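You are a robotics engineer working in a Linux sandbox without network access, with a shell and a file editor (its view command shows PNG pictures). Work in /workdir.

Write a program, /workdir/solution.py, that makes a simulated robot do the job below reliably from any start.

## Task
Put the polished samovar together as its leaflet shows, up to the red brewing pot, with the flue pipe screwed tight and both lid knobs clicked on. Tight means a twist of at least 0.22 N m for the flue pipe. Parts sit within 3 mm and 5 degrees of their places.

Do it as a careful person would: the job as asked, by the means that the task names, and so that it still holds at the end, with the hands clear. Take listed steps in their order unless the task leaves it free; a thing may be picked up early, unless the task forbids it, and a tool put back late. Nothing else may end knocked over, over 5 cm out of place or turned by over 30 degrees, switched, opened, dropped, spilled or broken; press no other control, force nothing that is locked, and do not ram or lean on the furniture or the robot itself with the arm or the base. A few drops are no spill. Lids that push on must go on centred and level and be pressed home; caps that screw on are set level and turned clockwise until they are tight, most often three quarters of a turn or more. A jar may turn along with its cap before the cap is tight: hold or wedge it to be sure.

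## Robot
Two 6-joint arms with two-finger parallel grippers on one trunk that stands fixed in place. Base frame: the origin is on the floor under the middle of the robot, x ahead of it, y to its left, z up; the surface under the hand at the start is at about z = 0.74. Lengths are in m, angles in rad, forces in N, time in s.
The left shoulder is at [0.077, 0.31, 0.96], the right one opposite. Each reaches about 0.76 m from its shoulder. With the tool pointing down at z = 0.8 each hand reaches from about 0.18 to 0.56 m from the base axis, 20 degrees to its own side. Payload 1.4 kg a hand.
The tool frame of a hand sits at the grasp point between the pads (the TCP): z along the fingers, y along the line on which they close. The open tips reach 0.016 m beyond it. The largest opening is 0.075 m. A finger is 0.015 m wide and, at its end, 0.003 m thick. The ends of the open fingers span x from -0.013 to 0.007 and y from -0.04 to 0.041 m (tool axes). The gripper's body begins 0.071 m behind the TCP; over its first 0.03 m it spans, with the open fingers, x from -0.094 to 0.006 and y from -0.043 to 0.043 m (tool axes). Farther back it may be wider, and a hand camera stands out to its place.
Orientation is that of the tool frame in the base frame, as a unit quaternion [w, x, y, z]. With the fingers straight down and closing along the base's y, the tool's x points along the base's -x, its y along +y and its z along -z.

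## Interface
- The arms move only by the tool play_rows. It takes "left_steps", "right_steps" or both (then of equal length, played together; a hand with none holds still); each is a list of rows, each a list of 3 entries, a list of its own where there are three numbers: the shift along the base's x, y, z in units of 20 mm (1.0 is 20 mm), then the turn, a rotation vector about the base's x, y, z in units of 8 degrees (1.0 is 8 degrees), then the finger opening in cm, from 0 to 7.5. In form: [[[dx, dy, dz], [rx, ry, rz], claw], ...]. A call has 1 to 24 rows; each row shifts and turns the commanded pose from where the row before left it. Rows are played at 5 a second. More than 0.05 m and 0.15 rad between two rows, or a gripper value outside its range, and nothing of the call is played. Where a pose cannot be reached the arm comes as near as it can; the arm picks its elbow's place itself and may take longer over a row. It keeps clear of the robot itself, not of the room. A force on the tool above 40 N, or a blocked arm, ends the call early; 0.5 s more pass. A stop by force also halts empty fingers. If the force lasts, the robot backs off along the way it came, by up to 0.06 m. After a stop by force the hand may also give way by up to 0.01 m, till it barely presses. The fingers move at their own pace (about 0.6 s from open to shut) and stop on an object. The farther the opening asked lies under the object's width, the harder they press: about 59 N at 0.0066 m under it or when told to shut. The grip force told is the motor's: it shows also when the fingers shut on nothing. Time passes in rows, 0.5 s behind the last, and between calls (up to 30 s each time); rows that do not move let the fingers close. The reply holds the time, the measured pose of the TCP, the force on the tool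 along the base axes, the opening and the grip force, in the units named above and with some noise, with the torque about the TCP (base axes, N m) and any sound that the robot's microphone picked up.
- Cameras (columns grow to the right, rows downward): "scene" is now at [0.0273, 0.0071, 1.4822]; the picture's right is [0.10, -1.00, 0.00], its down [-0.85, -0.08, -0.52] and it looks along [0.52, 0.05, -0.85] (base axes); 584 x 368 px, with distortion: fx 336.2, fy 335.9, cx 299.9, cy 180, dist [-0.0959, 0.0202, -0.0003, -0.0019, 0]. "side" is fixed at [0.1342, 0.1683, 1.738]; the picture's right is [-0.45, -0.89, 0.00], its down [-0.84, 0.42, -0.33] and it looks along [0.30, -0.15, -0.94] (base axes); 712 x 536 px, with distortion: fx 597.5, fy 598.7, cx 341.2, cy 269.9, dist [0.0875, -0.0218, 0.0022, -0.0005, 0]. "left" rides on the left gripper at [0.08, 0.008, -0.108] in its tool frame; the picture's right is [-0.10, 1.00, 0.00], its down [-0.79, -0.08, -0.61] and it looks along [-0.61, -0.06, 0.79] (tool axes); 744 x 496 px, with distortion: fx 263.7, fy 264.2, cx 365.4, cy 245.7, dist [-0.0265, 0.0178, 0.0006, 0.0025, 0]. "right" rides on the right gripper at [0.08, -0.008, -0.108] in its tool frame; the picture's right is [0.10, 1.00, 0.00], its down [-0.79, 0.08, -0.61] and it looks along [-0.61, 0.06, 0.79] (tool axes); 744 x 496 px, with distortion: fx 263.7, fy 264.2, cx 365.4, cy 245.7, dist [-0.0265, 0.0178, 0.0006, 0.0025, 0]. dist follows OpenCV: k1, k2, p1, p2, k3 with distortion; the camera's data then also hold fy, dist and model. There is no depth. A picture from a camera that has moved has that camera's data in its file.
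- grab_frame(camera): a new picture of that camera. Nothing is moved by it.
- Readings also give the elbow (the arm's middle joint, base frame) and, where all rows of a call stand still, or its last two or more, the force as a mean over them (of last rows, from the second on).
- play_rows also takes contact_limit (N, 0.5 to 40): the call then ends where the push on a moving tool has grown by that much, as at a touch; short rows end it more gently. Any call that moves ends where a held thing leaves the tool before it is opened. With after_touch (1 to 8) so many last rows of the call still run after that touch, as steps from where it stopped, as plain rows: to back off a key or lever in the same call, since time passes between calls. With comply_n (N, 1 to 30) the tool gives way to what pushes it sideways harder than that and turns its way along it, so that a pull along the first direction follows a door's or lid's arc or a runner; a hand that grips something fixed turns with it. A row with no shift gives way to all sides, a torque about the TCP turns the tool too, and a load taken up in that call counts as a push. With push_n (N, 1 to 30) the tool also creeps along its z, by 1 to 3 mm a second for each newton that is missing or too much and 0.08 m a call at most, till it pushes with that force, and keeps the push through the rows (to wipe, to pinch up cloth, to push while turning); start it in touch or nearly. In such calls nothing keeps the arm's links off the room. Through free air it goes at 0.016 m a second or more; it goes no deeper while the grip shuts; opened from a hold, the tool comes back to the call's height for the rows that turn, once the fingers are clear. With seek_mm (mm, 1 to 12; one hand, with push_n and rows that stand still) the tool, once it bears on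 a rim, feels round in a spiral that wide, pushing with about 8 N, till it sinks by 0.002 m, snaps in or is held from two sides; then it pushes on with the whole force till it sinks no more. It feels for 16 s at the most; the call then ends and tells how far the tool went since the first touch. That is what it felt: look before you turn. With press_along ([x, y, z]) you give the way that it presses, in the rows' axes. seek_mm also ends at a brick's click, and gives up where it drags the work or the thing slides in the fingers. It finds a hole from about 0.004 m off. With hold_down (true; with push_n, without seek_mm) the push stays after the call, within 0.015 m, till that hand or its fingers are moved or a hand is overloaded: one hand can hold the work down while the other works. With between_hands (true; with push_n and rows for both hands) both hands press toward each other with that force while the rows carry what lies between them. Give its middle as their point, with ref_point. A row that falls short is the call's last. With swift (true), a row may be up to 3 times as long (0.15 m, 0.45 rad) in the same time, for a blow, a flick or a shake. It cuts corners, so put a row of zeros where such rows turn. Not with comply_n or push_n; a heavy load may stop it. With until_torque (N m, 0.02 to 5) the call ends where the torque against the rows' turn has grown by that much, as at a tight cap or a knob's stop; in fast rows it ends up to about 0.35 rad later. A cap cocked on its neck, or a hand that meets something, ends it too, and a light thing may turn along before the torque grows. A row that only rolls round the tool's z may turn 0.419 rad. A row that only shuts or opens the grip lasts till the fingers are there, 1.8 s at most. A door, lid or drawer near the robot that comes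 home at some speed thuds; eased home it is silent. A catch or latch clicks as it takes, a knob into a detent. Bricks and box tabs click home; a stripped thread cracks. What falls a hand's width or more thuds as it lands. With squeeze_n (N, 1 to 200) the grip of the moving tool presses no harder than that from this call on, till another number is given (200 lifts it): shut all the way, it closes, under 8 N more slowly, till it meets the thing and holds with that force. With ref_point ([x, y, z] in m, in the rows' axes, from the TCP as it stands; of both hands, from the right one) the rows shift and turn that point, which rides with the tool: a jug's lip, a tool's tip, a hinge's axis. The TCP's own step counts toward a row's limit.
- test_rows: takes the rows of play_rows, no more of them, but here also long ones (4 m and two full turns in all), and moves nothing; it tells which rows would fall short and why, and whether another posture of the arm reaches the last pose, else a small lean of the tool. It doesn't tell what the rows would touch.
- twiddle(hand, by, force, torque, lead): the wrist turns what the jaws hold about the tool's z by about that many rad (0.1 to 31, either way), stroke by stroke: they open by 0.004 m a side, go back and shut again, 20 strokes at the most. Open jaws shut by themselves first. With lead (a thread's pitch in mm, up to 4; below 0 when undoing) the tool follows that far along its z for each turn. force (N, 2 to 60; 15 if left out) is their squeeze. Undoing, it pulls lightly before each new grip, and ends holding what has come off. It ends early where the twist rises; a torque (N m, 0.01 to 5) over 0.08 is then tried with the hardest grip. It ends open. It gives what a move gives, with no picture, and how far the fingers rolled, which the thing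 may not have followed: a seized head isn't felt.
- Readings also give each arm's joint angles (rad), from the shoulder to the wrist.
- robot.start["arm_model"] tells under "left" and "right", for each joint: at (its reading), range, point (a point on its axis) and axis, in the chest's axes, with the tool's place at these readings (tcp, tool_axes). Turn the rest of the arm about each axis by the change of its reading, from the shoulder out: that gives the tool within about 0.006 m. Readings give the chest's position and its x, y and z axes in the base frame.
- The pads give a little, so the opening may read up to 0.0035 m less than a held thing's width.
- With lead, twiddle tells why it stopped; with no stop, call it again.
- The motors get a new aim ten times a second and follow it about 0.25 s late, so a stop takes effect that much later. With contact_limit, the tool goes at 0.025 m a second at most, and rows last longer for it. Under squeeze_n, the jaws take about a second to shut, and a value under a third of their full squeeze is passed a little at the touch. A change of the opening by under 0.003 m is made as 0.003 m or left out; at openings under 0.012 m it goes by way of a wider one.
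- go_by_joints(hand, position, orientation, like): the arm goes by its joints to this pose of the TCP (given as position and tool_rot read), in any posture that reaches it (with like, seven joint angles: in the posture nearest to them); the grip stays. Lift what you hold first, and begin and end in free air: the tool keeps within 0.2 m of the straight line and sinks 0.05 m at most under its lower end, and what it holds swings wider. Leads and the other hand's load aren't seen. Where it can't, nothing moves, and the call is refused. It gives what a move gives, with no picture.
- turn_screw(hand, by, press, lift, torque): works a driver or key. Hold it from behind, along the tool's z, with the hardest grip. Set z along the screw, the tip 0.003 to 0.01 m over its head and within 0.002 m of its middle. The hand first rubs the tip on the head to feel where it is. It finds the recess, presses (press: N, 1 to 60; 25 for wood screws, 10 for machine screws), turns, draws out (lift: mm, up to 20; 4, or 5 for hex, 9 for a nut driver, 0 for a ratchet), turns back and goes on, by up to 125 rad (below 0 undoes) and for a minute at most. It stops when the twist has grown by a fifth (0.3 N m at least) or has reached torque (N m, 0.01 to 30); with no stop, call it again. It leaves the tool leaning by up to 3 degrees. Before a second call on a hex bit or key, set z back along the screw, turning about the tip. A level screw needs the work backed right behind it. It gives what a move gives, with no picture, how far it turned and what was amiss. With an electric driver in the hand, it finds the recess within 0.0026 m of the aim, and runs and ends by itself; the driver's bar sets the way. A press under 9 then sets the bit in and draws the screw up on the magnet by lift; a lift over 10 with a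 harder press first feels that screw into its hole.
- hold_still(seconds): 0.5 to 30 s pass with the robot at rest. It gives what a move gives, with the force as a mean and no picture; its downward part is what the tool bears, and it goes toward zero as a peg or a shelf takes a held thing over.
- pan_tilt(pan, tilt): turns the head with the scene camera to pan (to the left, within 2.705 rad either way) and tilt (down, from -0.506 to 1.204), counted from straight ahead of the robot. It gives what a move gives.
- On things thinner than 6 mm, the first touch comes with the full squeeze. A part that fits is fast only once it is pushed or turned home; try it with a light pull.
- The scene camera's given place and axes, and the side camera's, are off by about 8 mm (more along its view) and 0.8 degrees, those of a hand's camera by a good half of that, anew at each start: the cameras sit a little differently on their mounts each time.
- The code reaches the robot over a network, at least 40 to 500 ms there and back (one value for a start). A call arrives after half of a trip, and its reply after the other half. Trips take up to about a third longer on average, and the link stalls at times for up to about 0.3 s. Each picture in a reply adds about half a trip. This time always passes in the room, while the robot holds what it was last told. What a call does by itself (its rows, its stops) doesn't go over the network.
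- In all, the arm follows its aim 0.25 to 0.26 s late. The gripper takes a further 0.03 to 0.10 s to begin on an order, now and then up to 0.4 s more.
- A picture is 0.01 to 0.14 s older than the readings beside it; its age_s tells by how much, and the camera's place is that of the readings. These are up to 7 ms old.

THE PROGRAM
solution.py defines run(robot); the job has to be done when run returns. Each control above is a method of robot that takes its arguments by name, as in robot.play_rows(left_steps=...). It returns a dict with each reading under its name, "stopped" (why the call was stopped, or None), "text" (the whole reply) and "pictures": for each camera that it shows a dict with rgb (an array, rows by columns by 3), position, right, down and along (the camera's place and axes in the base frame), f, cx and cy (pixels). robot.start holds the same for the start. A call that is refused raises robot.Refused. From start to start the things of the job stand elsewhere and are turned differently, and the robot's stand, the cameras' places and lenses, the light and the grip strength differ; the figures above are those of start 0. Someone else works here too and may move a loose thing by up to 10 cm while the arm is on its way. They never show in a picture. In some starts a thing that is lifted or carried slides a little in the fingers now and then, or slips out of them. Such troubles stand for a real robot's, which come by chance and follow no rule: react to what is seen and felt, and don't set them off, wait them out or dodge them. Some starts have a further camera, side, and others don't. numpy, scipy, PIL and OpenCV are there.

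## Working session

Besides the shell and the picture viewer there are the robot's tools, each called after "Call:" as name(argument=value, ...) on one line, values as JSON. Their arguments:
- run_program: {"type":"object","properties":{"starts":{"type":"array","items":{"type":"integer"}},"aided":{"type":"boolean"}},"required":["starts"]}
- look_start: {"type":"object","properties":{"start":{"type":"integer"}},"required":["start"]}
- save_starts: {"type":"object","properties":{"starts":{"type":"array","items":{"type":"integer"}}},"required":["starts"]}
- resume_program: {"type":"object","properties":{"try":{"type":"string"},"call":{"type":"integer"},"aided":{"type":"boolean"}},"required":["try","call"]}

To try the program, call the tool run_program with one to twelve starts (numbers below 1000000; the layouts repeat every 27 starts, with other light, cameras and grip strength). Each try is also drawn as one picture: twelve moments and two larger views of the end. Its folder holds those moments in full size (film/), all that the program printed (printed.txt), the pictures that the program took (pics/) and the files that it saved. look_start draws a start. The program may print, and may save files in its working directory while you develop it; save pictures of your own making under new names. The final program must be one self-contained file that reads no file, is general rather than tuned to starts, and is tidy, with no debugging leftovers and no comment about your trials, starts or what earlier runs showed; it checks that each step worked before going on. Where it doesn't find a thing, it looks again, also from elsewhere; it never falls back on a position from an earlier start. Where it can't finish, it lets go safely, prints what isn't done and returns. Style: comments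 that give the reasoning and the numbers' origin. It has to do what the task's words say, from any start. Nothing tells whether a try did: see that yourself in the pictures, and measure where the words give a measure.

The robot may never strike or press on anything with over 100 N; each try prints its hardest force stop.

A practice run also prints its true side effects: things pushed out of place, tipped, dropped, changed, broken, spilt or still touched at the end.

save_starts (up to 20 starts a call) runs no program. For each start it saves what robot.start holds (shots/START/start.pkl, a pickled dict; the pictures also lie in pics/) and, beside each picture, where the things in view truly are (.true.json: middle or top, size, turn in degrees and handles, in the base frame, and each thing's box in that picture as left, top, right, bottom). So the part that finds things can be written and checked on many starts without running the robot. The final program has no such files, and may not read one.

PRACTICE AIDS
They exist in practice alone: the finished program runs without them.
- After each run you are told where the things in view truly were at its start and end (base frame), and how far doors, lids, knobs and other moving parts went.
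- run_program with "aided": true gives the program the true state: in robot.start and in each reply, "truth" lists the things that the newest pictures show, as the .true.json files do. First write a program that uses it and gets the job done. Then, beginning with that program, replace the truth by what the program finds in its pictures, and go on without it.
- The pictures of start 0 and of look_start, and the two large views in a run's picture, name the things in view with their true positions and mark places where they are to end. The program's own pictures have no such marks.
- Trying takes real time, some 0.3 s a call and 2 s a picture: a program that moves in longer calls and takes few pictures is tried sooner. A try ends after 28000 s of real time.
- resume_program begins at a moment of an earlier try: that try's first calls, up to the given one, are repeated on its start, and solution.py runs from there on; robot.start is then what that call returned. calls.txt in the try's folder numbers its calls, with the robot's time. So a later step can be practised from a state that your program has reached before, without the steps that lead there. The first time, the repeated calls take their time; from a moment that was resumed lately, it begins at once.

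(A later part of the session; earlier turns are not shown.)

```bash
cd /workdir && cat src/f_world.py src/g_motion.py src/h_parts.py
```

```text
# ----------------------------------------------------------------------------
# What is known of the scene. One Kalman filter holds the arms' and cameras'
# calibration together with the parts' poses, so that a hand's place relative to
# a part is known to a fraction of a millimetre though neither is in the room.
# ----------------------------------------------------------------------------

def spread(shift_mm, turn_deg):
    """Six standard deviations, from one or three of each kind."""
    return np.concatenate([np.broadcast_to(shift_mm, 3) * MM, np.broadcast_to(turn_deg, 3) * DEG])


class Body:
    """Something whose pose relative to a parent is estimated. Without a parent it is in the room."""

    def __init__(self, world, parent, local, doubt=None, shape=None):
        self.world, self.parent, self.local, self.shape = world, parent, local, shape
        self.slot = None if doubt is None else world.enrol(self, doubt)

    def pose(self):
        return self.parent.pose() @ self.local if self.parent else self.local

    def sensitivity(self):
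        """How the pose changes with each number that the filter estimates."""
        out = (adjoint(inverse(self.local)) @ self.parent.sensitivity() if self.parent
               else np.zeros((6, len(self.world.cov))))
        if self.slot:
            out[:, self.slot] += np.eye(6)
        return out

    def correct(self, step):
        self.local = nudged(self.local, step)

    def rides_on(self, other):
        return self is other or bool(self.parent and self.parent.rides_on(other))


class Linkage(Body):
    """An arm. Its true tool pose follows from the motors' readings and from `local`: the error of
    its base (6), the joints' offsets (6), their sag under gravity (3) and their present play (6)."""

    PLAY = np.array([0.07, 0.08, 0.08, 0.12, 0.12, 0.2]) * DEG
    BACKLASH = 0.15 * DEG  # of the first joint, either way; gravity takes up that of the others

    def __init__(self, world, side, start):
        doubt = np.concatenate([spread(12, 0.8), np.array([1, 1, 1, 3.5, 3, 3]) * DEG,
                                np.array([0.05, 0.12, 0.3]) * DEG, self.PLAY])
        super().__init__(world, None, np.zeros(21), doubt)
        self.side, self.load, self.q = side, 0.0, joints_read(side, start)
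        self.fingers = {sign: Body(world, self, pose(), shape=FINGERS[sign]) for sign in FINGERS}
        self.read(start)
        self.mount = inverse(forward(side, self.q)) @ Picture(start["pictures"][side]).told
        self.camera = Body(world, self, self.mount, spread((3, 3, 6), 0.45))
        self.q_seen = self.q

    def read(self, reply):
        w, x, y, z = reply[self.side + "_tool_rot"]
        self.read_pose(pose(Rotation.from_quat([x, y, z, w]).as_matrix(), reply[self.side + "_position"]))
        self.width = reply[self.side + "_grip_width"]
        for sign, finger in self.fingers.items():
            finger.local = pose(at=sign * self.width / 2 * EY)

    def read_pose(self, T):
        q = joints_for(self.side, T)
        q[0] = np.clip(self.q[0], q[0] - self.BACKLASH, q[0] + self.BACKLASH)
        self.q = q
        self.torques = gravity_torques(chain(self.side, self.q), self.load)
        self.correct(0)

    def correct(self, step):
        self.local = self.local + step
        root = pose(at=shoulder(self.side))
        self.base = nudged(root, self.local[:6]) @ inverse(root)
        self.frames = self.frames_at(self.q, self.torques)

    def offsets(self, torques):
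        return self.local[6:12] + self.local[15:] + np.r_[0, self.local[12:15], 0, 0] * torques

    def frames_at(self, q, torques=None):
        offsets = self.offsets(self.torques if torques is None else torques)
        return [self.base @ T for T in chain(self.side, q + offsets)]

    def posture(self, T):
        """The readings at which the tool truly is at T."""
        return joints_for(self.side, inverse(self.base) @ T) - self.offsets(self.torques)

    def pose(self):
        return self.frames[-1]

    def sensitivity(self):
        out, joints = np.zeros((6, len(self.world.cov))), jacobian(self.frames)
        out[:, self.slot] = np.hstack([adjoint(inverse(self.pose()) @ self.base @ pose(at=shoulder(self.side))),
                                       joints, joints[:, 1:4] * self.torques[1:4], joints])
        return out

    def renew_play(self):
        """A joint that has moved since the last picture sits elsewhere in its play."""
        moved = np.abs(self.q - self.q_seen)
        kept = np.exp(-moved / 0.03 - moved.max() / 0.3)
        index = np.arange(self.slot.stop - 6, self.slot.stop)
        cov = self.world.cov
        cov[index] *= kept[:, None]
        cov[:, index] *= kept
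        cov[index, index] += (1 - kept ** 2) * self.PLAY ** 2
        self.correct(np.r_[np.zeros(15), (kept - 1) * self.local[15:]])
        self.q_seen = self.q

    def shapes(self, stalk=True):
        tool = self.pose()
        return ([(PALM, tool)] + [(CAMERA_STALK, tool)] * stalk
                + [(shape, self.frames[j]) for j, shape in LIMB_SHAPES])


class World:
    def __init__(self):
        self.cov = np.zeros((0, 0))
        self.bodies, self.arms, self.things = [], [], []
        self.clutter = []  # clouds of points that stand for things outside the job

    def enrol(self, body, doubt):
        known = len(self.cov)
        self.cov = np.pad(self.cov, (0, len(doubt)))
        self.cov[known:, known:] = np.diag(np.square(doubt))
        self.bodies.append(body)
        return slice(known, len(self.cov))

    def correct(self, step):
        for body in self.bodies:
            body.correct(step[body.slot])

    def relation(self, base, body):
        """The pose of `body` in the frame of `base` (None: the room), and its sensitivity."""
        if base is None:
            return body.pose(), body.sensitivity()
        T = inverse(base.pose()) @ body.pose()
        return T, body.sensitivity() - adjoint(inverse(T)) @ base.sensitivity()

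    def doubt(self, base, body):
        H = self.relation(base, body)[1]
        return np.sqrt(np.diag(H @ self.cov @ H.T))

    def attach(self, body, parent):
        """From now on `body` moves with `parent`; what is known of it is kept."""
        local, H = self.relation(parent, body)
        F = np.eye(len(self.cov))
        F[body.slot] = H
        self.cov = F @ self.cov @ F.T
        body.parent, body.local = parent, local

    def loosen(self, body, doubt, about=None):
        """Allows for `body` having moved by `doubt`, in the axes of the pose `about`."""
        A = np.eye(6) if about is None else adjoint(inverse(body.pose()) @ about)
        self.cov[body.slot, body.slot] += A * np.square(doubt) @ A.T

    def reset(self, body, parent, local, doubt, about=None):
        """Forgets what was known of `body`."""
        body.parent, body.local = parent, local
        self.cov[body.slot], self.cov[:, body.slot] = 0, 0
        self.loosen(body, doubt, about)

    def insist(self, base, body, T, doubt, about):
        """Takes it as measured that `body` is at T, relative to `base`, within `doubt` in the axes of `about`."""
        A = adjoint(inverse(about) @ body.pose())
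        H = A @ self.relation(base, body)[1]
        gain = np.linalg.solve(H @ self.cov @ H.T + np.diag(np.square(doubt)), H @ self.cov).T
        self.correct(gain @ A @ change_between(body.pose(), T))
        self.shrink(gain @ H @ self.cov)

    def shrink(self, by):
        self.cov = self.cov - (by + by.T) / 2

    def visible(self):
        return [thing for thing in self.things if thing.found] + [
            finger for arm in self.arms for finger in arm.fingers.values()]

    def placed(self, camera):
        """Every shape with its pose, those of `visible` first."""
        return ([(body.shape, body.pose()) for body in self.visible()] + [(TRUNK, pose())]
                + [item for arm in self.arms for item in arm.shapes(stalk=camera is not arm.camera)])

    def outline(self, picture, camera, body):
        return Outline(picture, camera.pose(), self.placed(camera), self.visible().index(body))

    def state(self):
        return self.cov.copy(), [(body.parent, body.local) for body in self.bodies]

    def restore(self, state):
        self.cov = state[0].copy()
        for body, (parent, local) in zip(self.bodies, state[1]):
            body.parent, body.local = parent, local
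        for arm in self.arms:
            arm.correct(0)

    def sight(self, picture, camera, body, guesses=()):
        """Fits `body` to a picture and, if it fits, corrects the estimate. Each of `guesses` changes
        what is assumed beforehand, and is taken if the fit is then clearly better. Returns the share
        of the body's edges that were found, or None if too little of it is in view to tell."""
        before = best = self.state()
        best_quality = None
        for guess in (lambda: None, *guesses):
            self.restore(before)
            guess()
            quality = self._fit(picture, camera, body)
            if quality is not None and (best_quality is None or quality > best_quality + 0.04):
                best_quality, best = quality, self.state() if quality > FITS else before
        self.restore(best)
        return best_quality

    def _fit(self, picture, camera, body):
        outline = self.outline(picture, camera, body)
        if len(outline.pixels) < 12:
            return None
        seen_as, H = self.relation(camera, body)
        prior, total = H @ self.cov @ H.T + 1e-12 * np.eye(6), np.zeros(len(self.cov))

        # Far from its expected place, a body is first looked for as a whole.
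        middle = outline.local.mean(0)
        moves = [picture.project(apply(nudged(seen_as, 1e-5 * e), middle)) for e in np.eye(7, 6)]
        A = (np.array(moves[:6]) - moves[6]).T / 1e-5
        left = prior
        if np.trace(A @ prior @ A.T) > 2 ** 2:
            weight = np.linalg.inv(A @ prior @ A.T + 0.3 * np.eye(2))
            total = self.cov @ H.T @ A.T @ weight @ outline.best_shift(picture, A @ prior @ A.T)
            left = prior - prior @ A.T @ weight @ A @ prior
            self.correct(total)
            outline = None
        J = (outline or self.outline(picture, camera, body)).jacobian
        blur = np.clip(1.5 * np.sqrt(np.sum(J @ left * J) / max(len(J), 1)), 1.4, 5)

        while blur > 0.5:
            outline = outline or self.outline(picture, camera, body)
            if len(outline.pixels) < 12:
                return None
            # Three more unknowns take up what all edges share: a shift and a swelling, in pixels.
            J = np.column_stack([outline.jacobian, outline.normals, outline.outward])
            H = self.relation(camera, body)[1]
            stiff = np.diag(np.r_[np.zeros(6), 1 / 0.15 ** 2, 1 / 0.15 ** 2, 1 / 0.2 ** 2])
            stiff[:6, :6] = np.linalg.inv(H @ self.cov @ H.T + 1e-12 * np.eye(6))
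            offsets, weights = outline.candidates(picture, 2.5 * blur + 1.5)
            now = fit = np.r_[H @ total, 0, 0, 0]
            # Edges are good to about 0.45 px, the shapes to 0.2 mm, and errors are alike over some 12 px.
            variance = (0.45 ** 2 + np.square(0.2 * MM * length(J[:, :3]))) * 12 / outline.spacing
            for tolerance in np.repeat([blur, max(0.7 * blur, 0.6)], 4):
                found, sure = matched(offsets, weights, J @ (fit - now), tolerance)
                w = sure * np.where(outline.signed, 1, 0.4) / variance
                information = stiff + J.T * w @ J
                fit = np.linalg.solve(information, J.T @ (w * (found + J @ now)))
            gain = self.cov @ H.T @ stiff[:6, :6]
            self.correct(gain @ fit[:6] - total)
            total = gain @ fit[:6]
            quality = np.average(sure, weights=np.where(outline.signed, 1, 0.25))
            blur, outline = blur / 2, None
        odd = fit[:6] @ stiff[:6, :6] @ fit[:6]
        learnt = np.linalg.inv(stiff[:6, :6]) - np.linalg.inv(information)[:6, :6]
        self.shrink(gain @ learnt @ gain.T)
        return quality * ramp(odd, 90, 40)


FITS = 0.42  # a part that is where it is thought to be shows about 0.7 of its edges


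# ----------------------------------------------------------------------------
# Moving an arm
# ----------------------------------------------------------------------------

class Setback(Exception):
    """A step has not worked; it may be tried again."""


class Arm(Linkage):
    # The joints are springs (N m / rad), and friction holds them this far (rad) behind their command.
    STIFFNESS = np.array([80, 80, 80, 10, 10, 10])
    FRICTION = np.array([0.007, 0.015, 0.008, 0.005, 0.005, 0.005])

    def __init__(self, robot, world, side):
        super().__init__(world, side, robot.start)
        world.arms.append(self)
        self.robot, self.reply = robot, robot.start
        self.command, self.sent = self.q, forward(side, self.q)
        self.lag = np.array([self.FRICTION, -self.FRICTION])  # as learnt, for each way of turning
        self.opening = 75 * MM
        self.held = self.grip = None
        self.heard = ""

    def take_in(self, reply):
        self.reply = reply
        self.heard += str(reply.get("heard") or "")
        for arm in self.world.arms:
            arm.read(reply)

    def send(self, postures, **options):
        """Commands these postures, one a row."""
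        for first in range(0, len(postures), 24):
            rows = []
            for self.command in postures[first:first + 24]:
                # The robot rounds each row, so they are rounded here and the rest is carried on.
                T = forward(self.side, self.command)
                shift = (T - self.sent)[:3, 3].round(4)
                turn = vector_of(T[:3, :3] @ self.sent[:3, :3].T).round(3)
                self.sent = pose(rot_of(turn) @ self.sent[:3, :3], self.sent[:3, 3] + shift)
                rows.append([(shift / 0.02).tolist(), (turn / (8 * DEG)).tolist(),
                             float(np.clip(100 * self.opening, 0, 7.5))])
            self.take_in(self.robot.play_rows(**{self.side + "_steps": rows}, **options))
            if why := self.reply["stopped"]:
                self.resume()
                raise Setback(why)

    def resume(self):
        """Rows are relative, so after a stop the command is made a known pose again."""
        self.command = self.q + self.yield_to(self.q)
        self.sent = forward(self.side, self.command)
        x, y, z, w = Rotation.from_matrix(self.sent[:3, :3]).as_quat().tolist()
        try:
            self.take_in(self.robot.go_by_joints(
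                hand=self.side, position=self.sent[:3, 3].tolist(), orientation=[w, x, y, z],
                like=self.reply[self.side + "_joint angles"]))
        except self.robot.Refused:
            pass  # the stop has left the command near the tool, and the lag that is learnt takes up the rest

    def yield_to(self, q, push=0.0):
        """How far the joints give way under the load, and when it is pressed down with `push` N."""
        frames = self.frames_at(q)
        up, wrench = frames[-1][2, :3], np.zeros(6)
        if self.held:
            for force, spot in ((9.81 * self.load, self.held.shape.centre), (-push, np.zeros(3))):
                wrench += force * np.r_[up, np.cross(apply(self.held.local, spot), up)]
        return jacobian(frames).T @ wrench / self.STIFFNESS

    def follow(self, postures, pace, push=0.0, learn=False, **options):
        """Goes through the postures at `pace` m a row, leading each joint by its friction."""
        way = np.vstack([self.q, postures])
        turning = np.clip(np.diff(way, axis=0) / 1.5e-3, -1, 1)
        aims = [q + self.yield_to(q, push) + self.lag[0] * (1 + t) / 2 + self.lag[1] * (1 - t) / 2
                for q, t in zip(way[1:], turning)]
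        aims = np.clip(aims, JOINT_LOW - [0, 0, 0.1, 0, 0, 0], JOINT_HIGH)
        self.send(paced(self.side, np.vstack([self.command, aims]), pace), **options)
        if learn:
            self.lag += 0.5 * np.clip(way[-1] - self.q, -0.015, 0.015) * [turning[-1] == 1, turning[-1] == -1]
            self.lag = np.clip(self.lag, -0.04, 0.04)

    def line(self, A, B):
        """Postures along the straight way of the tool from A to B."""
        shift, turn = (B - A)[:3, 3], vector_of(B[:3, :3] @ A[:3, :3].T)
        shares = np.linspace(0, 1, int(max(length(shift) / 0.015, length(turn) / 0.1)) + 2)[1:]
        return [self.posture(pose(rot_of(s * turn) @ A[:3, :3], A[:3, 3] + s * shift)) for s in shares]

    def glide(self, T, pace=8 * MM, **options):
        """Moves the tool straight to T."""
        postures = self.line(self.pose(), T)
        if slack(postures[-1]) < -0.03:
            raise Setback("the hand cannot reach there")
        self.follow(postures, pace, **options)

    def settle(self, T, within=0.6 * MM, tries=4):
        """Moves the tool straight to T in free air, and again until it is there."""
        spot = self.held.local[:, 3] if self.held else [0, 0, 0, 1]
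        for _ in range(tries):
            self.glide(T, learn=True)
            if length((T - self.pose()) @ spot * [1, 1, 0.35, 0]) < within:
                break

    def set_opening(self, opening, step=75 * MM):
        """Moves the fingers, by `step` at a time."""
        for self.opening in np.linspace(self.opening, opening, int(abs(opening - self.opening) / step) + 2)[1:]:
            self.send([self.command])

    def bear_down(self, push):
        """Rests the held thing where it is, and presses on it with `push` N."""
        self.follow([self.q], 5 * MM, push=9.81 * self.load + push)


def refined(postures, step):
    return np.vstack([postures[:1]] + [np.linspace(a, b, int(np.abs(b - a).max() / step) + 2)[1:]
                                       for a, b in zip(postures, postures[1:])])


def paced(side, postures, pace):
    """One posture a row, along straight lines in joint space."""
    fine = refined(postures, 0.04)
    tools = [forward(side, q) for q in fine]
    steps = np.array([change_between(A, B) for A, B in zip(tools, tools[1:])])
    rows = np.r_[0, np.maximum(length(steps[:, :3]) / pace, length(steps[:, 3:]) / 0.105).cumsum()]
    # Start and stop gently; the fastest row is then 1.3 times the mean, still under 0.15 rad.
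    share = np.linspace(0, 1, int(rows[-1]) + 2)[1:]
    marks = rows[-1] * (share - 0.3 * np.sin(2 * np.pi * share) / (2 * np.pi))
    return np.column_stack([np.interp(marks, rows, joint) for joint in fine.T])


# ----------------------------------------------------------------------------
# The parts, and the ways in which each can be held
# ----------------------------------------------------------------------------

TURNS = 24  # directions round a part's axis that are tried
PAD = np.array([-1, 0, 7]) * MM  # the middle of a fingertip's pad, in the tool's frame
TIP_CORNERS = np.array([[6.4, 0, 15.4], [-5, 0, 15.4]]) * MM


def turned(T, steps):
    return T @ pose(rot_z(2 * np.pi * steps / TURNS))


class Grip:
    """A way of holding a part; lengths in mm, angles in degrees. The fingers close along the part's y
    and are tilted about it by `tilt`, camera down. On a part that stands their tips end at `height`.
    On one that lies they cross its axis at `height` and end `past` beyond it. `sides` are the steps
    by which the grip may be turned round the part; fingers that come `askew` turn the part as they shut."""

    def __init__(self, tilt, width, opening, height, past=None, aside=0, sides=range(TURNS), askew=0, cost=0,
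                 axes=np.eye(3)):
        rot = rot_y(-tilt * DEG) @ DOWN
        corners = (TIP_CORNERS - PAD) @ rot.T / MM
        pad = ((0, aside, height - corners[:, 2].min()) if past is None
               else (np.sign(tilt) * (past - (np.sign(tilt) * corners[:, 0]).max()), aside, height))
        self.tools = [turned(pose(), side) @ pose(axes) @ pose(rot, np.array(pad) * MM - rot @ PAD) for side in sides]
        self.askew = pose(rot_z(askew * DEG))
        self.width, self.opening, self.cost = width * MM, opening * MM, cost + abs(askew) / 12


def grips(*size, tilts=(-30, -15, 0, 12, 24, 34, 41, 47, 52), **options):
    return [Grip(tilt, *size, **options) for tilt in tilts]


ACROSS = (0, TURNS // 2)
NEARLY_ACROSS = [side + step for side in ACROSS for step in range(-3, 4)]
ALONG = [square + tilt for square in (-90, 90) for tilt in (-35, -18, 0, 15, 28, 38, 43, 47)]
PIPE_END = Grip(0, 34, 56, 112)


@dataclasses.dataclass(eq=False)
class Kind:
    name: str
    shape: Shape
    kg: float = 0
    fold: int = TURNS  # how often it looks the same in a full turn
    grips: list = ()

    def alike(self, T):
        """The poses that cannot be told from T."""
        ends = (T, T @ pose(rot_x(np.pi))) if self is HANDLE else (T,)
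        return [turned(end, steps) for end in ends for steps in range(0, TURNS, TURNS // self.fold)]


FOOT = Kind("foot", foot_shape(), 1.0, 4, grips(9.4, 35, 50))  # by its stud
RING = Kind("vent ring", ring_shape(), 0.04, TURNS, grips(54, 75, 5))
URN = Kind("urn", urn_shape(), 0.38, 1, [  # by its wall, away from the brackets
    grip for aside in (-58, 58) for grip in grips(4.5, 30, 90, tilts=(0, 15, 30), aside=aside, sides=NEARLY_ACROSS)])
PIPE = Kind("flue pipe", pipe_shape(), 0.13, TURNS, grips(34, 48, 112, past=7, tilts=(45, 58, 70, 82)) + [
    grip for height in (24, 68, 112) for grip in grips(34, 44, height, past=6, tilts=ALONG, cost=abs(height - 68) / 80)])
HANDLE = Kind("handle", handle_shape(), 0.01, TURNS, [  # by its middle, or by the ends of its pins
    *grips(17, 26, 0, past=6, tilts=ALONG),
    *(Grip(0, 54, 66, -6.5, axes=rot_x(way * np.pi / 2), cost=1.5) for way in (-1, 1))])
KEY = Kind("tap key", key_shape(), 0.02, 2, [  # by the faces of its bow or, less well, by its edges
    *(grip for askew in (0, -15, 15, -30, 30) for grip in grips(4.5, 34, 28, sides=ACROSS, askew=askew)),
    *grips(31.4, 48, 27, sides=(5, 6, 7, 17, 18, 19), cost=2)])
LID = Kind("lid", lid_shape(), 0.13, 2, grips(44, 58, 18))  # by its collar
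KNOB = Kind("lid knob", knob_shape(), 0.005, TURNS, grips(18, 30, 3.5))
CROWN = Kind("crown", crown_shape(), 0.05, TURNS, grips(60, 75, 12))
POT = Kind("brewing pot", pot_shape(), 0.1, 1, grips(72, 75, 18, sides=NEARLY_ACROSS))
CAP = Kind("brewing pot lid", cap_shape(), 0.02, TURNS, grips(15, 34, 16))  # by its knob
HOLDER = Kind("polishing holder", holder_shape(), fold=1)


class Thing(Body):
    def __init__(self, world, kind):
        super().__init__(world, None, pose(), np.zeros(6), kind.shape)
        world.things.append(self)
        self.kind, self.found = kind, False

    def __str__(self):
        return "the " + self.kind.name

    def middle(self):
        return apply(self.pose(), self.shape.centre)

    def skin(self):
        return apply(self.pose(), self.shape.skin)
```

```bash
cd /workdir && cat src/i_space.py src/j_eyes.py src/k_work.py
```

```text
# ----------------------------------------------------------------------------
# Keeping clear of things, and finding a way between them
# ----------------------------------------------------------------------------

REACH_SLACK = 0.07  # rad kept from the joints' ends, for friction, load and corrections
WAY_CLEARANCE = 20 * MM  # a moving hand trails its command by 10 mm and more
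TIGHTEST = 2.6 * MM  # skins that cross have points nearer than this


@functools.cache
def hand_balls(opening):
    """Points on a hand, and a margin for each that grows with its distance from the tips."""
    points = np.vstack([PALM.skin, CAMERA_STALK.skin]
                       + [shape.skin + sign * opening / 2 * EY for sign, shape in FINGERS.items()])
    points = np.vstack([thinned(points[(low < points[:, 2]) & (points[:, 2] <= high)], cell * MM)
                        for low, high, cell in ((-0.008, 1, 4), (-0.04, -0.008, 9), (-1, -0.04, 17))])
    return np.column_stack([points, np.minimum(0.07 * (0.0154 - points[:, 2]), 8 * MM)])


@functools.cache
def limb_balls():
    return [(joint, np.column_stack([np.linspace(a, b, int(length(np.subtract(b, a)) / 25) + 2)]) * MM, r * MM)
            for joint, a, b, r in LIMBS if joint > 1]


@functools.cache
def coarse_skin(shape):
    return thinned(shape.skin, max(shape.radius / 6, 4 * MM))


class Space:
    """What one arm has to keep clear of, as a cloud of points."""

    def __init__(self, arm, but=(), also=(), other_arm=True):
        self.arm = arm
        clouds = [TRUNK.skin, *also] + [thing.skin() for thing in arm.world.things
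                                        if thing.found and thing not in but and thing is not arm.held]
        for other in arm.world.arms:
            if other_arm and other is not arm:
                clouds += [apply(T, shape.skin) for shape, T in other.shapes()]
                clouds += [apply(finger.pose(), finger.shape.skin) for finger in other.fingers.values()]
        self.tree = cKDTree(np.vstack(clouds + arm.world.clutter), balanced_tree=False, compact_nodes=False)

    def gaps(self, q, opening, within, load=None):
        """Clearance of each point of the arm, and of the thing `load` in its hand, up to `within`."""
        frames, hand = self.arm.frames_at(q), hand_balls(round(opening, 3))
        groups = [(apply(frames[-1], hand[:, :3]), hand[:, 3])]
        groups += [(apply(frames[joint], points), radius) for joint, points, radius in limb_balls()]
        if load:
            groups.append((apply(frames[-1] @ load.local, coarse_skin(load.shape)), 0))
        gaps = [np.minimum(self.tree.query(points, distance_upper_bound=within + np.max(margin))[0],
                           points[:, 2] - TABLE_Z + 1 * MM) - margin for points, margin in groups]
        return np.minimum(np.concatenate(gaps), within)

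    def gap(self, q):
        arm = self.arm
        return self.gaps(q, arm.width if arm.held else arm.opening, 40 * MM, arm.held).min()

    def detours(self, ends):
        """Postures to try on the way: first some above its two ends, then ever wilder mixes of those."""
        arm, known = self.arm, list(ends)
        # Higher up, the hand may have to draw back, or to lean back about what it holds.
        for up, (back, lean), q in itertools.product((0.04, 0.1, 0.18), ((0, 0), (0.07, 0), (0.03, 0.45)), ends):
            T, (out, across, _) = arm.frames_at(q)[-1], rot_z(q[0]).T
            pivot = pose(at=(T @ arm.held.local if arm.held else T)[:3, 3])
            above = arm.posture(shifted(pivot, up * EZ - back * out) @ pose(rot_of(-lean * across)) @ inverse(pivot) @ T)
            if slack(above) > REACH_SLACK:
                known.append(above)
                yield above
        dice = np.random.default_rng(0)
        for wildness in np.linspace(0.1, 0.5, 400):
            one, other = dice.choice(known, 2)
            yield np.clip(dice.normal(one + (other - one) * dice.random(6).round(), wildness),
                          JOINT_LOW + REACH_SLACK, JOINT_HIGH - REACH_SLACK)

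    def way_to(self, goal):
        """Postures that lead the arm to `goal`. A tree of clear legs grows from each end till they meet."""
        ends = [self.arm.q, goal]
        # The ends lie near things, so less room is asked for there.
        at_ends = np.array([min(gap, 0.6 * gap) - 1.5 * MM for gap in map(self.gap, ends)])

        def toward(start, end):
            """The last clear posture on the straight way from `start` to `end`."""
            whole, done, last = sweep(end - start), 0, start
            while done < whole:
                q = start + (end - start) * done / whole
                need = min(clearance, *(at_ends + 0.08 * sweep(ends - q)))
                if (spare := self.gap(q) - need) < 0:
                    return last
                done, last = done + spare + max(need, 6 * MM), q
            return end

        def nearest(tree, q):
            return min(tree, key=lambda way: sweep(way[-1] - q))

        for clearance in (WAY_CLEARANCE, WAY_CLEARANCE / 3):
            trees = [[end] for end in ends[:1]], [[end] for end in ends[1:]]
            for aim, k in itertools.product([goal, *self.detours(ends)], (0, 1)):
                branch = nearest(trees[k], aim)
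                if sweep((q := toward(branch[-1], aim)) - branch[-1]) < 10 * MM and q is not goal:
                    continue
                trees[k].append(branch := branch + [q])
                other = nearest(trees[1 - k], q)
                if toward(q, other[-1]) is other[-1]:
                    rest, way = (branch + other[::-1])[::1 - 2 * k], []
                    while len(rest) > 1:  # leaves out the corners that can be cut
                        rest = rest[next(i for i in range(len(rest) - 1, 0, -1)
                                         if i == 1 or toward(rest[0], rest[i]) is rest[i]):]
                        way.append(rest[0])
                    return way
        raise Setback(f"the {self.arm.side} arm finds no clear way")


def sweep(change):
    """About how far (m) the farthest point of an arm moves when its joints change by so much."""
    return length(change * [0.55, 0.55, 0.4, 0.3, 0.22, 0.16])


# ----------------------------------------------------------------------------
# Choosing the hand and the grip for a move
# ----------------------------------------------------------------------------

HOVER = 40 * MM  # from this far above a hand takes its first look


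def way_in(tool):
    """The fingers come from as nearly above as they can without sweeping sideways."""
    return unit(EZ - tool[2, 1] * tool[:3, 1])


def workable(tool):
    """The fingers point downward, and close along a line that is not too steep."""
    return tool[2, 2] < 0 and abs(tool[2, 1]) < 0.55


def effort(space, tool, opening, rise):
    """How awkward it is to work with the tool at this pose, and to rise from it."""
    low = space.arm.posture(tool)
    if slack(low) < REACH_SLACK:
        return np.inf
    high = space.arm.posture(shifted(tool, rise * way_in(tool)))
    if slack(high) < REACH_SLACK:
        return np.inf
    gaps = space.gaps(low, opening, 20 * MM)
    for q in (high, (low + high) / 2):
        if gaps.min() > TIGHTEST:
            gaps = np.minimum(gaps, space.gaps(q, opening, 20 * MM))
    if gaps.min() <= TIGHTEST:
        return np.inf
    # A nearly straight elbow magnifies the motors' jitter; a leaning hand sees less well and
    # meets the part askew.
    return (np.square(1 - gaps / (20 * MM)).sum() / 25 + 3 * ramp(min(low[2], high[2]), 1.3, 0.6) ** 2
            + ramp(min(slack(low), slack(high)), 0.4, REACH_SLACK) + 0.1 * low[5] ** 2
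            + 2 * (1 + tool[2, 2]) + 6 * abs(tool[2, 1]))


@dataclasses.dataclass
class Move:
    cost: float = np.inf
    arm: Arm = None
    grip: Grip = None
    tool: np.ndarray = None  # in the thing's frame
    goal: np.ndarray = None

    def __bool__(self):
        return self.arm is not None


class Planner:
    """Weighs the ways of moving one thing."""

    def __init__(self, thing, grips=None, but=(), also=()):
        self.thing, self.grips = thing, grips or thing.kind.grips
        self.spaces = {arm: Space(arm, [thing, *but], also, other_arm=False) for arm in thing.world.arms}
        self.efforts = {}

    def effort(self, arm, tool, opening, rise):
        key = arm, (tool + 1e-7).round(4).tobytes(), opening, rise
        if key not in self.efforts:
            self.efforts[key] = effort(self.spaces[arm], tool, opening, rise)
        return self.efforts[key]

    def picks(self, start=None):
        """The ways of picking the thing up from the pose `start`, or from where it is, best first."""
        if start is None:
            start, arm = self.thing.pose(), self.thing.parent
            if arm in self.spaces:
                return [Move(0, arm, arm.grip, inverse(self.thing.local))]
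        picks = [Move(grip.cost + self.effort(arm, T, grip.opening, HOVER), arm, grip, tool)
                 for grip in self.grips for tool, T in zip(grip.tools, start @ grip.askew @ grip.tools)
                 if workable(T) for arm in self.spaces]
        return sorted((pick for pick in picks if pick.cost < np.inf), key=lambda pick: pick.cost)

    def pick_cost(self, start=None):
        return min((pick.cost for pick in self.picks(start)), default=np.inf)

    def best(self, picks, goals, rise=HOVER):
        """The easiest move that begins with one of `picks` and ends at one of the poses `goals`."""
        best = Move()
        for pick, goal in itertools.product(picks, goals):
            if pick.cost > best.cost - 0.05:
                break
            if workable(T := goal @ pick.tool):
                cost = pick.cost + self.effort(pick.arm, T, pick.grip.opening, rise)
                if cost < best.cost:
                    best = dataclasses.replace(pick, cost=cost, goal=goal)
        return best


# ----------------------------------------------------------------------------
# Looking
# ----------------------------------------------------------------------------

class Eyes:
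    def __init__(self, robot, world):
        self.robot, self.world = robot, world
        for arm in world.arms:
            picture = Picture(robot.start["pictures"][arm.side])
            for finger in arm.fingers.values():
                world.sight(picture, arm.camera, finger)

    def picture(self, arm):
        picture = Picture(self.robot.grab_frame(camera=arm.side)["pictures"][arm.side])
        arm.read_pose(picture.told @ inverse(arm.mount))
        arm.renew_play()
        return picture

    def look(self, arm, *wanted):
        world, picture, eye = self.world, self.picture(arm), arm.camera.pose()[:3, 3]
        if not arm.held:
            for finger in arm.fingers.values():
                world.sight(picture, arm.camera, finger)
        fits, marks = {}, 0
        for thing in sorted(world.things, key=lambda t: length(t.middle() - eye) / np.sqrt(t.shape.radius)):
            if thing in wanted:
                if thing is arm.held:
                    slid = functools.partial(world.loosen, thing, spread((3, 0.7, 3), (2, 7, 2)), arm.pose() @ pose(at=PAD))
                else:
                    slid = functools.partial(world.loosen, thing, spread((5, 5, 0.1), (0.1, 0.1, 8)), pose(at=thing.pose()[:3, 3]))
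                fits[thing] = world.sight(picture, arm.camera, thing, [slid])
            elif thing.found and marks < 3:
                fits[thing] = world.sight(picture, arm.camera, thing)
                marks += (fits[thing] or 0) > FITS
        return fits

    def check(self, arm, *wanted):
        fits = self.look(arm, *wanted)
        thing = wanted[-1]
        if (fits[thing] or 0) < FITS:
            if thing.parent is None:
                thing.found = False
                raise Setback(f"{thing} is not where it was")


# ----------------------------------------------------------------------------
# Picking and placing
# ----------------------------------------------------------------------------

PARKED = np.array([1.3, -0.1, 1.75, 1.2, 0, 0])  # out to the side, clear of the table and of the head's view


class Hands:
    def __init__(self, robot):
        self.robot, self.world = robot, World()
        self.arms = [Arm(robot, self.world, side) for side in SIDES]
        self.eyes = Eyes(robot, self.world)

    def park(self, arm):
        parked = PARKED * [SIDES[arm.side], 1, 1, 1, 1, 1]
        if np.abs(arm.q - parked).max() > 0.15:
            arm.follow(Space(arm).way_to(parked), 35 * MM)

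    def travel(self, arm, T):
        for other in self.arms:
            if other is not arm:
                self.park(other)
        goal = arm.posture(T)
        if slack(goal) < 0:
            raise Setback("the hand cannot reach there")
        arm.follow(Space(arm).way_to(goal), 25 * MM if arm.held else 35 * MM)

    def pick(self, thing, move):
        """Takes `thing`, unless it is in the hand already, and lifts it clear."""
        arm, grip = move.arm, move.grip
        if arm.held is thing:
            return

        def tool(height):
            T = thing.pose() @ grip.askew @ move.tool
            return shifted(T, height * way_in(T))

        # At this height the fingertips are still just above the thing.
        clear = ((thing.skin() @ way_in(tool(0))).max()
                 - (apply(tool(0), TIP_CORNERS) @ way_in(tool(0))).min() + 6 * MM)
        arm.opening = grip.opening
        self.travel(arm, tool(HOVER))
        self.eyes.check(arm, thing)
        for _ in range(3):
            arm.settle(tool(clear), within=1.2 * MM, tries=3)
            self.eyes.check(arm, thing)
            if length((tool(clear) - arm.pose())[:2, 3]) < 2 * MM:
                break
        arm.settle(tool(0), within=1 * MM, tries=3)
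        arm.set_opening(max(grip.width - 10 * MM, 0), step=8 * MM)
        arm.opening = 0
        if abs(arm.width + 1 * MM - grip.width) > 3 * MM:
            arm.set_opening(grip.opening)
            raise Setback(f"the fingers have not got hold of {thing}")
        self.take_hold(arm, thing, grip)
        thing.local = thing.local @ grip.askew
        self.rise(arm)
        self.eyes.check(arm, thing)

    def take_hold(self, arm, thing, grip):
        self.world.attach(thing, arm)
        self.world.loosen(thing, spread((0.4, 1.5, 0.4), (2.5, 1, 2.5)), arm.pose() @ pose(at=PAD))
        arm.held, arm.grip, arm.load = thing, grip, thing.kind.kg

    def let_go(self, arm, parent):
        thing = arm.held
        self.world.attach(thing, parent)
        self.world.loosen(thing, spread(1, 2))
        arm.held, arm.load = None, 0.0
        arm.follow([arm.q], 5 * MM)  # without the load the arm would spring up
        arm.opening = arm.width
        arm.set_opening(arm.grip.opening, step=15 * MM)

    def rise(self, arm, by=HOVER):
        """Lifts the hand, as far as it has room."""
        for share in (1, 0.7, 0.4):
            T = shifted(arm.pose(), share * by * way_in(arm.pose()))
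            if slack(arm.posture(T)) > 0.02:
                return arm.glide(T)

    def lower(self, arm, goal, onto=(), entry=0.0, proud=0.0):
        """Brings the held thing down to the pose `goal()`, on the things `onto` or on the table. It meets
        them `entry` m above that pose, and comes to rest `proud` m above it."""
        thing = arm.held

        def tool(height, aside=0):
            return shifted(goal(), height * EZ + aside) @ inverse(thing.local)

        def miss():
            return (thing.pose() - goal())[:3, 3]

        self.travel(arm, tool(entry + 20 * MM))
        self.eyes.check(arm, *onto, thing)
        for attempt in range(7):
            aside = min(attempt, 1) * 1.3 * MM * rot_z(2.4 * attempt) @ EX
            for _ in range(4):
                arm.settle(tool(entry + 5 * MM, aside), within=0.6 * MM if onto else 3 * MM)
                self.eyes.check(arm, *onto, thing)
                if length((miss() - aside)[:2]) < 0.8 * MM or not onto:
                    break
            # The arm is soft, so a step that is blocked presses with a few newtons only.
            height, last = miss()[2], FAR
            while height > proud + 0.8 * MM and last - height > 1.5 * MM:
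                arm.glide(tool(max(height - 7 * MM, proud - 1.5 * MM), aside), pace=3 * MM)
                height, last = miss()[2], height
            arm.bear_down(3)
            if miss()[2] > proud + 2 * MM:
                self.eyes.check(arm, *onto, thing)
            if miss()[2] < proud + 2.5 * MM:
                return
        raise Setback(f"{thing} does not go in")

    def click_on(self, arm):
        """Presses a knob ever harder till it snaps. Push fits take up to 25 N."""
        for push in range(8, 37, 4):
            if "snap" in arm.heard:
                break
            arm.bear_down(push)
        arm.bear_down(2)

    def screw_tight(self, arm, goal, onto):
        """Turns the pipe clockwise, stroke by stroke, till its twist is well over the 0.22 N m asked for."""
        pipe, twists = arm.held, []

        def rolled(T, angle):
            axis = pose(at=goal()[:3, 3])
            return axis @ pose(rot_z(angle)) @ inverse(axis) @ T

        for _ in range(12):
            T, twist = arm.pose(), 0
            while slack(arm.posture(T := rolled(T, -0.12 if twist > 0.12 else -0.3))) > REACH_SLACK:
                # Pushing down starts the thread, and keeps the foot from turning on the table.
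                T[2, 3] = arm.pose()[2, 3]
                arm.glide(T, push=12 if twist > 0.12 else 7)
                twists.append(arm.reply[arm.side + "_moment"][2])
                twist = twists[-1] - np.median(twists)  # less the wrist's own friction
                if twist > 0.38:
                    return arm.bear_down(2)
            self.let_go(arm, onto[0])
            back = [arm.pose()]
            while slack(arm.posture(T := rolled(back[-1], 0.15))) > REACH_SLACK:
                back.append(T)
            arm.follow([arm.posture(T) for T in back], 10 * MM)
            self.eyes.check(arm, *onto, pipe)
            turn = bearing(back[-1][:, 0]) - bearing(arm.grip.tools[0][:, 0])
            arm.settle(pose(rot_z(turn), np.r_[goal()[:2, 3], pipe.pose()[2, 3]]) @ arm.grip.tools[0], within=1 * MM)
            arm.set_opening(0)
            self.take_hold(arm, pipe, arm.grip)
        raise Setback("the flue pipe does not get tight")
```

```bash
cd /workdir && cat src/m_job.py tools/fake.py tools/dry.sh tools/mk.py tools/lay.py
```

```text
# ----------------------------------------------------------------------------
# The job
# ----------------------------------------------------------------------------

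class Seat:
    """Where a part belongs (mm), in the frame of the part `on` that centres it. They meet `entry` mm above
    that, and the part stands `proud` till it is fastened."""

    def __init__(self, kind, on, at, entry, proud=0, rot=np.eye(3)):
        self.kind, self.on, self.rot = kind, on, rot
        self.at, self.entry, self.proud = np.array(at) * MM, entry * MM, proud * MM


SEATS = [  # in the leaflet's order
    Seat(RING, FOOT, (0, 0, 30), 10),
    Seat(URN, FOOT, (0, 0, 47), 18),
    Seat(PIPE, FOOT, (0, 0, 58), 14, proud=8),
    Seat(HANDLE, URN, (81, 0, 89.8), 11, rot=rot_x(np.pi / 2)),
    Seat(HANDLE, URN, (-81, 0, 89.8), 11, rot=rot_x(np.pi / 2)),
    Seat(KEY, URN, (0, -86, 27.2), 19),
    Seat(LID, PIPE, (0, 0, 95), 32),
    Seat(KNOB, LID, (44, 0, 13), 8.5, proud=1.5),
    Seat(KNOB, LID, (-44, 0, 13), 8.5, proud=1.5),
    Seat(CROWN, PIPE, (0, 0, 121), 15),
    Seat(POT, CROWN, (0, 0, 22), 7),
    Seat(CAP, POT, (0, 0, 51), 7),
]


class Job(Hands):
    def __init__(self, robot):
        super().__init__(robot)
        kinds = FOOT, RING, URN, PIPE, HANDLE, HANDLE, KEY, LID, KNOB, KNOB, CROWN, POT, CAP
        self.loose = [Thing(self.world, kind) for kind in kinds]
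        self.holder = Thing(self.world, HOLDER)
        self.table = None  # corners of the part of the table that may be used
        self.ghost = []  # clouds of points where the samovar is going to stand

    def the(self, kind):
        return next(thing for thing in self.world.things if thing.kind is kind)

    def free_places(self, thing, T):
        """Poses on the table in which `thing` has room and the same side up as in T.
        Gives one list for each of some spots, the handiest spot first."""
        others = [other.skin() for other in self.world.things if other.found and other is not thing]
        taken = cKDTree(thinned(np.vstack(others + self.world.clutter + self.ghost)[:, :2], 5 * MM))
        skin = apply(T, coarse_skin(thing.shape))
        T = shifted(T, -np.r_[apply(T, thing.shape.centre)[:2], apply(T, thing.shape.skin)[:, 2].min()])
        radius = length((skin - skin.mean(0))[:, :2]).max()
        (x0, y0), (x1, y1) = self.table
        grid = np.mgrid[max(x0 + 0.7 * radius, 0.26):x1:0.01, y0 + 0.7 * radius:y1 - radius:0.01].reshape(2, -1).T
        room = taken.query(grid)[0]
        # An arm works best about 0.33 m from its shoulder.
        reach = np.min([length(grid - shoulder(side)[:2]) for side in SIDES], 0)
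        merit = np.where(room > 25 * MM, np.minimum(room, radius + 0.06) - 2 * np.square(reach - 0.33), -FAR)
        for _ in range(16):
            if merit.max() == -FAR:
                return
            spot = np.r_[grid[merit.argmax()], TABLE_Z]
            merit[length(grid - spot[:2]) < 0.05] = -FAR
            poses = [turned(pose(at=spot), steps) @ T for steps in range(0, TURNS, 2)]
            yield [each for each in poses if taken.query(apply(each, coarse_skin(thing.shape))[:, :2])[0].min() > 14 * MM]

    def shift(self, thing, move):
        """Carries out a move that ends on the table."""
        self.pick(thing, move)
        self.lower(move.arm, lambda: move.goal)
        self.let_go(move.arm, None)
        self.rise(move.arm)
        self.eyes.check(move.arm, thing)

    def stopover(self, planner, onward):
        """The best move to a free place, counting the cost `onward(pose)` of going on from there."""
        thing, best, spots = planner.thing, Move(), 0
        picks = planner.picks()
        for poses in self.free_places(thing, thing.pose()) if picks else ():
            for T in poses:
                move = planner.best(picks, [T] if T[2, 2] > 0.9 else thing.kind.alike(T))
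                if move.cost < best.cost and (cost := move.cost + onward(move.goal)) < best.cost:
                    best = dataclasses.replace(move, cost=cost)
            spots += bool(best)
            if best.cost < picks[0].cost + 3 * spots:
                break
        return best

    def make_way(self, thing, depth):
        """Sets aside a part that keeps the hands from `thing`."""
        near = sorted((other for other in self.loose if other is not thing),
                      key=lambda other: length(other.middle() - thing.middle()))[:5]
        for group in (group for count in (1, 2) for group in itertools.combinations(near, count)):
            if depth < 2 and Planner(thing, but=group).picks():
                return self.set_aside(group[0], depth + 1)
        raise Setback(f"no hand can get at {thing}")

    def set_aside(self, thing, depth=0):
        for _ in range(2):
            if not Planner(thing).picks():
                self.make_way(thing, depth)
        if not (move := self.stopover(Planner(thing), Planner(thing, also=self.ghost).pick_cost)):
            raise Setback(f"there is no room to set {thing} aside")
        self.shift(thing, move)

    def prepare(self, thing, goals, rise=HOVER, grips=None):
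        """A move that takes `thing` to one of `goals`. If there is none, makes one possible: by
        setting the thing down elsewhere to grip it anew, or by clearing away what is in the way."""
        for _ in range(4):
            planner = Planner(thing, grips)
            if not (picks := planner.picks()):
                self.make_way(thing, 0)
            elif move := planner.best(picks, goals, rise):
                return move
            elif move := self.stopover(planner, lambda T: planner.best(planner.picks(T), goals, rise).cost):
                self.shift(thing, move)
            else:
                break
        raise Setback(f"no hand can take {thing} to its place")

    def choose_site(self):
        """The urn's pose over the table: with its tap to the robot, in reach of both arms, and where
        the fewest parts have to make way."""
        def cost(site):
            outline = cKDTree(apply(site, coarse_skin(URN.shape))[:, :2])
            near = [thing for thing in self.loose if thing.kind not in (FOOT, RING, URN)
                    and outline.query(thing.middle()[:2])[0] < 40 * MM]
            return len({*near, *self.lying_on(site)}) + np.square((site[:2, 3] - [0.34, 0.03]) / [0.06, 0.07]).sum()

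        # The foot's pads lie 46 mm from its middle. To screw the pipe, a hand has to point straight
        # down at z = 0.93, which it can up to 0.42 m from its shoulder.
        front = max(0.32, self.table[0, 0] + 50 * MM)
        side = min(SIDES, key=lambda side: length(self.the(PIPE).middle() + 0.1 * EY - shoulder(side)))
        facing = min(map(shoulder, SIDES), key=lambda point: length(self.holder.middle() - point))
        sites = [pose(rot_z(bearing(facing[:2] - [x, y]) + np.pi / 2), (x, y, TABLE_Z)) for x in np.arange(front, front + 0.06, 0.01)
                 for y in np.arange(-0.2, 0.2, 0.01) if length([x, y] - shoulder(side)[:2]) < 0.4]
        return min(sites, key=cost)

    def lying_on(self, site):
        return [thing for thing in self.loose if thing.kind is not FOOT
                and length(apply(thing.pose(), coarse_skin(thing.shape))[:, :2] - site[:2, 3]).min() < 74 * MM]

    def place_foot(self):
        if self.table is None:
            # The table is square to the robot, so it reaches at least as far as the things on it.
            soles = np.vstack([thing.skin() for thing in self.world.things if thing.found])
            soles = soles[soles[:, 2] < TABLE_Z + 18 * MM, :2]
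            self.table = np.array([soles.min(0), soles.max(0)])
        site, foot = self.choose_site(), self.the(FOOT)
        self.site = site
        self.ghost = [apply(site, kind.shape.skin + height * MM * EZ) for kind, height in ((URN, 47), (POT, 201))]
        for thing in self.lying_on(site):
            self.set_aside(thing)
        self.shift(foot, self.prepare(foot, FOOT.alike(site)))
        self.loose.remove(foot)

    def clear_round_site(self):
        """Sets aside the parts that the hands could hardly get at once the urn stands."""
        for thing in self.loose:
            if thing.kind is not URN and length(thing.middle() - self.the(FOOT).middle()) < 0.2:
                now, later = (Planner(thing, but=self.loose, also=also).pick_cost() for also in ((), self.ghost))
                if later > now + 2:
                    self.set_aside(thing)

    def stand_pipe(self, seat):
        """Stands the pipe on its threaded end, where a hand can take it from above to its seat."""
        pipe = self.the(PIPE)
        if pipe.pose()[2, 2] < 0.9:
            planner, goals = Planner(pipe, [PIPE_END]), PIPE.alike(self.pose_of(seat))
            good = (poses for poses in self.free_places(pipe, pose())
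                    if poses and planner.best(planner.picks(poses[0]), goals, seat.entry + 20 * MM))
            self.shift(pipe, self.prepare(pipe, sum(itertools.islice(good, 3), [])))

    def pose_of(self, seat):
        """The urn is turned to suit the foot's four pads, and every later part to suit the urn."""
        yaw = bearing(self.the(URN).pose()[:, 0])
        if seat.kind in (RING, URN):
            yaw = bearing(self.site[:, 0])
            yaw += wrap(bearing(self.the(FOOT).pose()[:, 0]) - yaw, np.pi / 2)
        return pose(rot_z(yaw) @ seat.rot, apply(self.the(seat.on).pose(), seat.at))

    def sits(self, thing, seat):
        """Whether it is well within the 3 mm and 5 degrees asked for."""
        off = min((change_between(T, thing.pose()) for T in thing.kind.alike(self.pose_of(seat))), key=length)
        turn = off[3:5] if thing.kind.fold == TURNS else off[3:]
        return length(off[:3]) < 2.6 * MM and length(turn) < 3.5 * DEG

    def fit(self, seat):
        kind, under = seat.kind, self.the(seat.on)
        if kind is URN:
            self.clear_round_site()
        if kind is PIPE:
            self.stand_pipe(seat)
        thing = min((thing for thing in self.loose if thing.kind is kind),
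                    key=lambda thing: (thing.parent is None, length(thing.middle() - self.pose_of(seat)[:3, 3])))
        move = self.prepare(thing, kind.alike(self.pose_of(seat)), seat.entry + 20 * MM, [PIPE_END] if kind is PIPE else None)
        arm, turn = move.arm, inverse(self.pose_of(seat)) @ move.goal
        turn = min(kind.alike(pose()), key=lambda T: np.abs(T - turn).sum())

        def goal():
            return self.pose_of(seat) @ turn

        self.pick(thing, move)
        arm.heard = ""
        self.lower(arm, goal, [under], seat.entry, seat.proud)
        if kind is PIPE:
            self.screw_tight(arm, goal, [under])
        if kind is KNOB:
            self.click_on(arm)
        self.let_go(arm, under)
        self.rise(arm)
        self.eyes.check(arm, under, thing)
        if not self.sits(thing, seat):
            raise Setback(f"{thing} does not sit right")
        self.loose.remove(thing)

    def recover(self):
        """Gets the hands clear after a setback, and finds what has been lost."""
        for arm in self.arms:
            if arm.held and arm.width < arm.grip.width / 2:
                thing = arm.held
                self.let_go(arm, None)
                thing.found = False
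            if arm.pose()[2, 3] < 1.0:
                self.rise(arm)
        if not all(thing.found for thing in self.loose):
            for arm in self.arms:
                self.park(arm)
            self.eyes.find()

    def persist(self, step, *arguments):
        for _ in range(5):
            try:
                return step(*arguments)
            except Setback as setback:
                print(f"trying again: {setback}")
                self.recover()
        raise Setback("too many setbacks")


"""Kinematic dry run: python tools/fake.py START"""
import sys,os,pickle;sys.path.insert(0,'/workdir/tools');import lay
os.makedirs('/workdir/tmp/fake',exist_ok=True);os.chdir('/workdir/tmp/fake')
exec(compile(open('/workdir/solution.py').read(),'/workdir/solution.py','exec'))
class Fake:
    class Refused(Exception): pass
    def __init__(s,n):
        s.start=pickle.load(open(f'/workdir/shots/{n}/start.pkl','rb'));s.start['truth']=lay.full(n);s.r={k:v for k,v in s.start.items() if k!='pictures'};s.T={};s.t=0
        for h in SIDES:
            w,x,y,z=s.r[h+'_tool_rot'];s.T[h]=pose(Rotation.from_quat([x,y,z,w]).as_matrix(),s.r[h+'_position'])
    def play_rows(s,**k):
        for h in SIDES:
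            for sh,ro,c in k.get(h+'_steps',[]):
                assert length(sh)*.02<.05 and length(ro)*8*DEG<.15,(sh,ro)
                s.T[h]=pose(rot_of(np.array(ro)*8*DEG)@s.T[h][:3,:3],s.T[h][:3,3]+np.array(sh)*.02);s.r[h+'_grip_width']=max(c/100,D.get('w',0));s.t+=.2
            x,y,z,w=Rotation.from_matrix(s.T[h][:3,:3]).as_quat();s.r[h+'_tool_rot']=[w,x,y,z];s.r[h+'_position']=s.T[h][:3,3];s.r[h+'_mean force']=[0,0,0]
        s.t+=1;return dict(s.r,t=s.t,stopped=None,text='')
Arm.FRICTION=np.zeros(6);Arm.STIFFNESS=Arm.STIFFNESS*1e6;Arm.BACKLASH=0
Hands.screw_tight=lambda *a:0;Job.sits=lambda *a:True
Eyes.look=lambda s,arm,*w:{t:.7 for t in s.world.things}
hook(Hands,'pick',before=lambda s,t,m:D.update(w=m.grip.width))
print=_print
if __name__=='__main__': run(Fake(int(sys.argv[1])))
cd /workdir; export OMP_NUM_THREADS=1 OPENBLAS_NUM_THREADS=1
python tmp/p1.py "range(0,27,2)" > tmp/o1.txt 2>&1 & python tmp/p1.py "range(1,27,2)" > tmp/o2.txt 2>&1; wait; sort -n tmp/o1.txt tmp/o2.txt | cut -c1-260
import sys,glob,json
# usage: mk.py [extra files...]
src=''
for f in sorted(glob.glob('/workdir/src/*.py')):
    if f.endswith('e_picture.py') and not glob.glob('/workdir/src/d_shapes.py'):
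        m=open('/workdir/exp/models.py').read().split('\n');m[2]='PV='+open('/workdir/exp/params.json').read();src+='\n'.join(m)+'\nSHAPES={k:build(k) for k in KIND.values()}\n'
    src+=open(f).read()
for f in sys.argv[1:]: src+=open(f).read()+'\n'
open('/workdir/solution.py','w').write(src.rstrip()+'\n')
import json,glob,pickle,sys
def truth(s):
    T={}
    for f in glob.glob(f'/workdir/shots/{s}/pics/*.true.json'):
        for t in json.load(open(f))['things']:
            T[(t['name'],tuple(t.get('centre',t.get('top',[]))))]=t
    return sorted(T.values(),key=lambda t:t['name'])
if __name__=='__main__':
  for s in map(int,sys.argv[1:]):
    d=pickle.load(open(f'/workdir/shots/{s}/start.pkl','rb'))
    print('==',s,d['left_position'],d['right_position'],d['chest position'],d['head pan, tilt'],{c:p['rgb'].shape for c,p in d['pictures'].items()})
    for t in truth(s): print('  ',{k:v for k,v in t.items() if k!='box'})
def full(s):
    T={}
    for k in (s%27,s%27+27):
        for t in truth(k): T[(t['name'],round(t['centre'][0],2),round(t['centre'][1],2))]=t
    return list(T.values())
```

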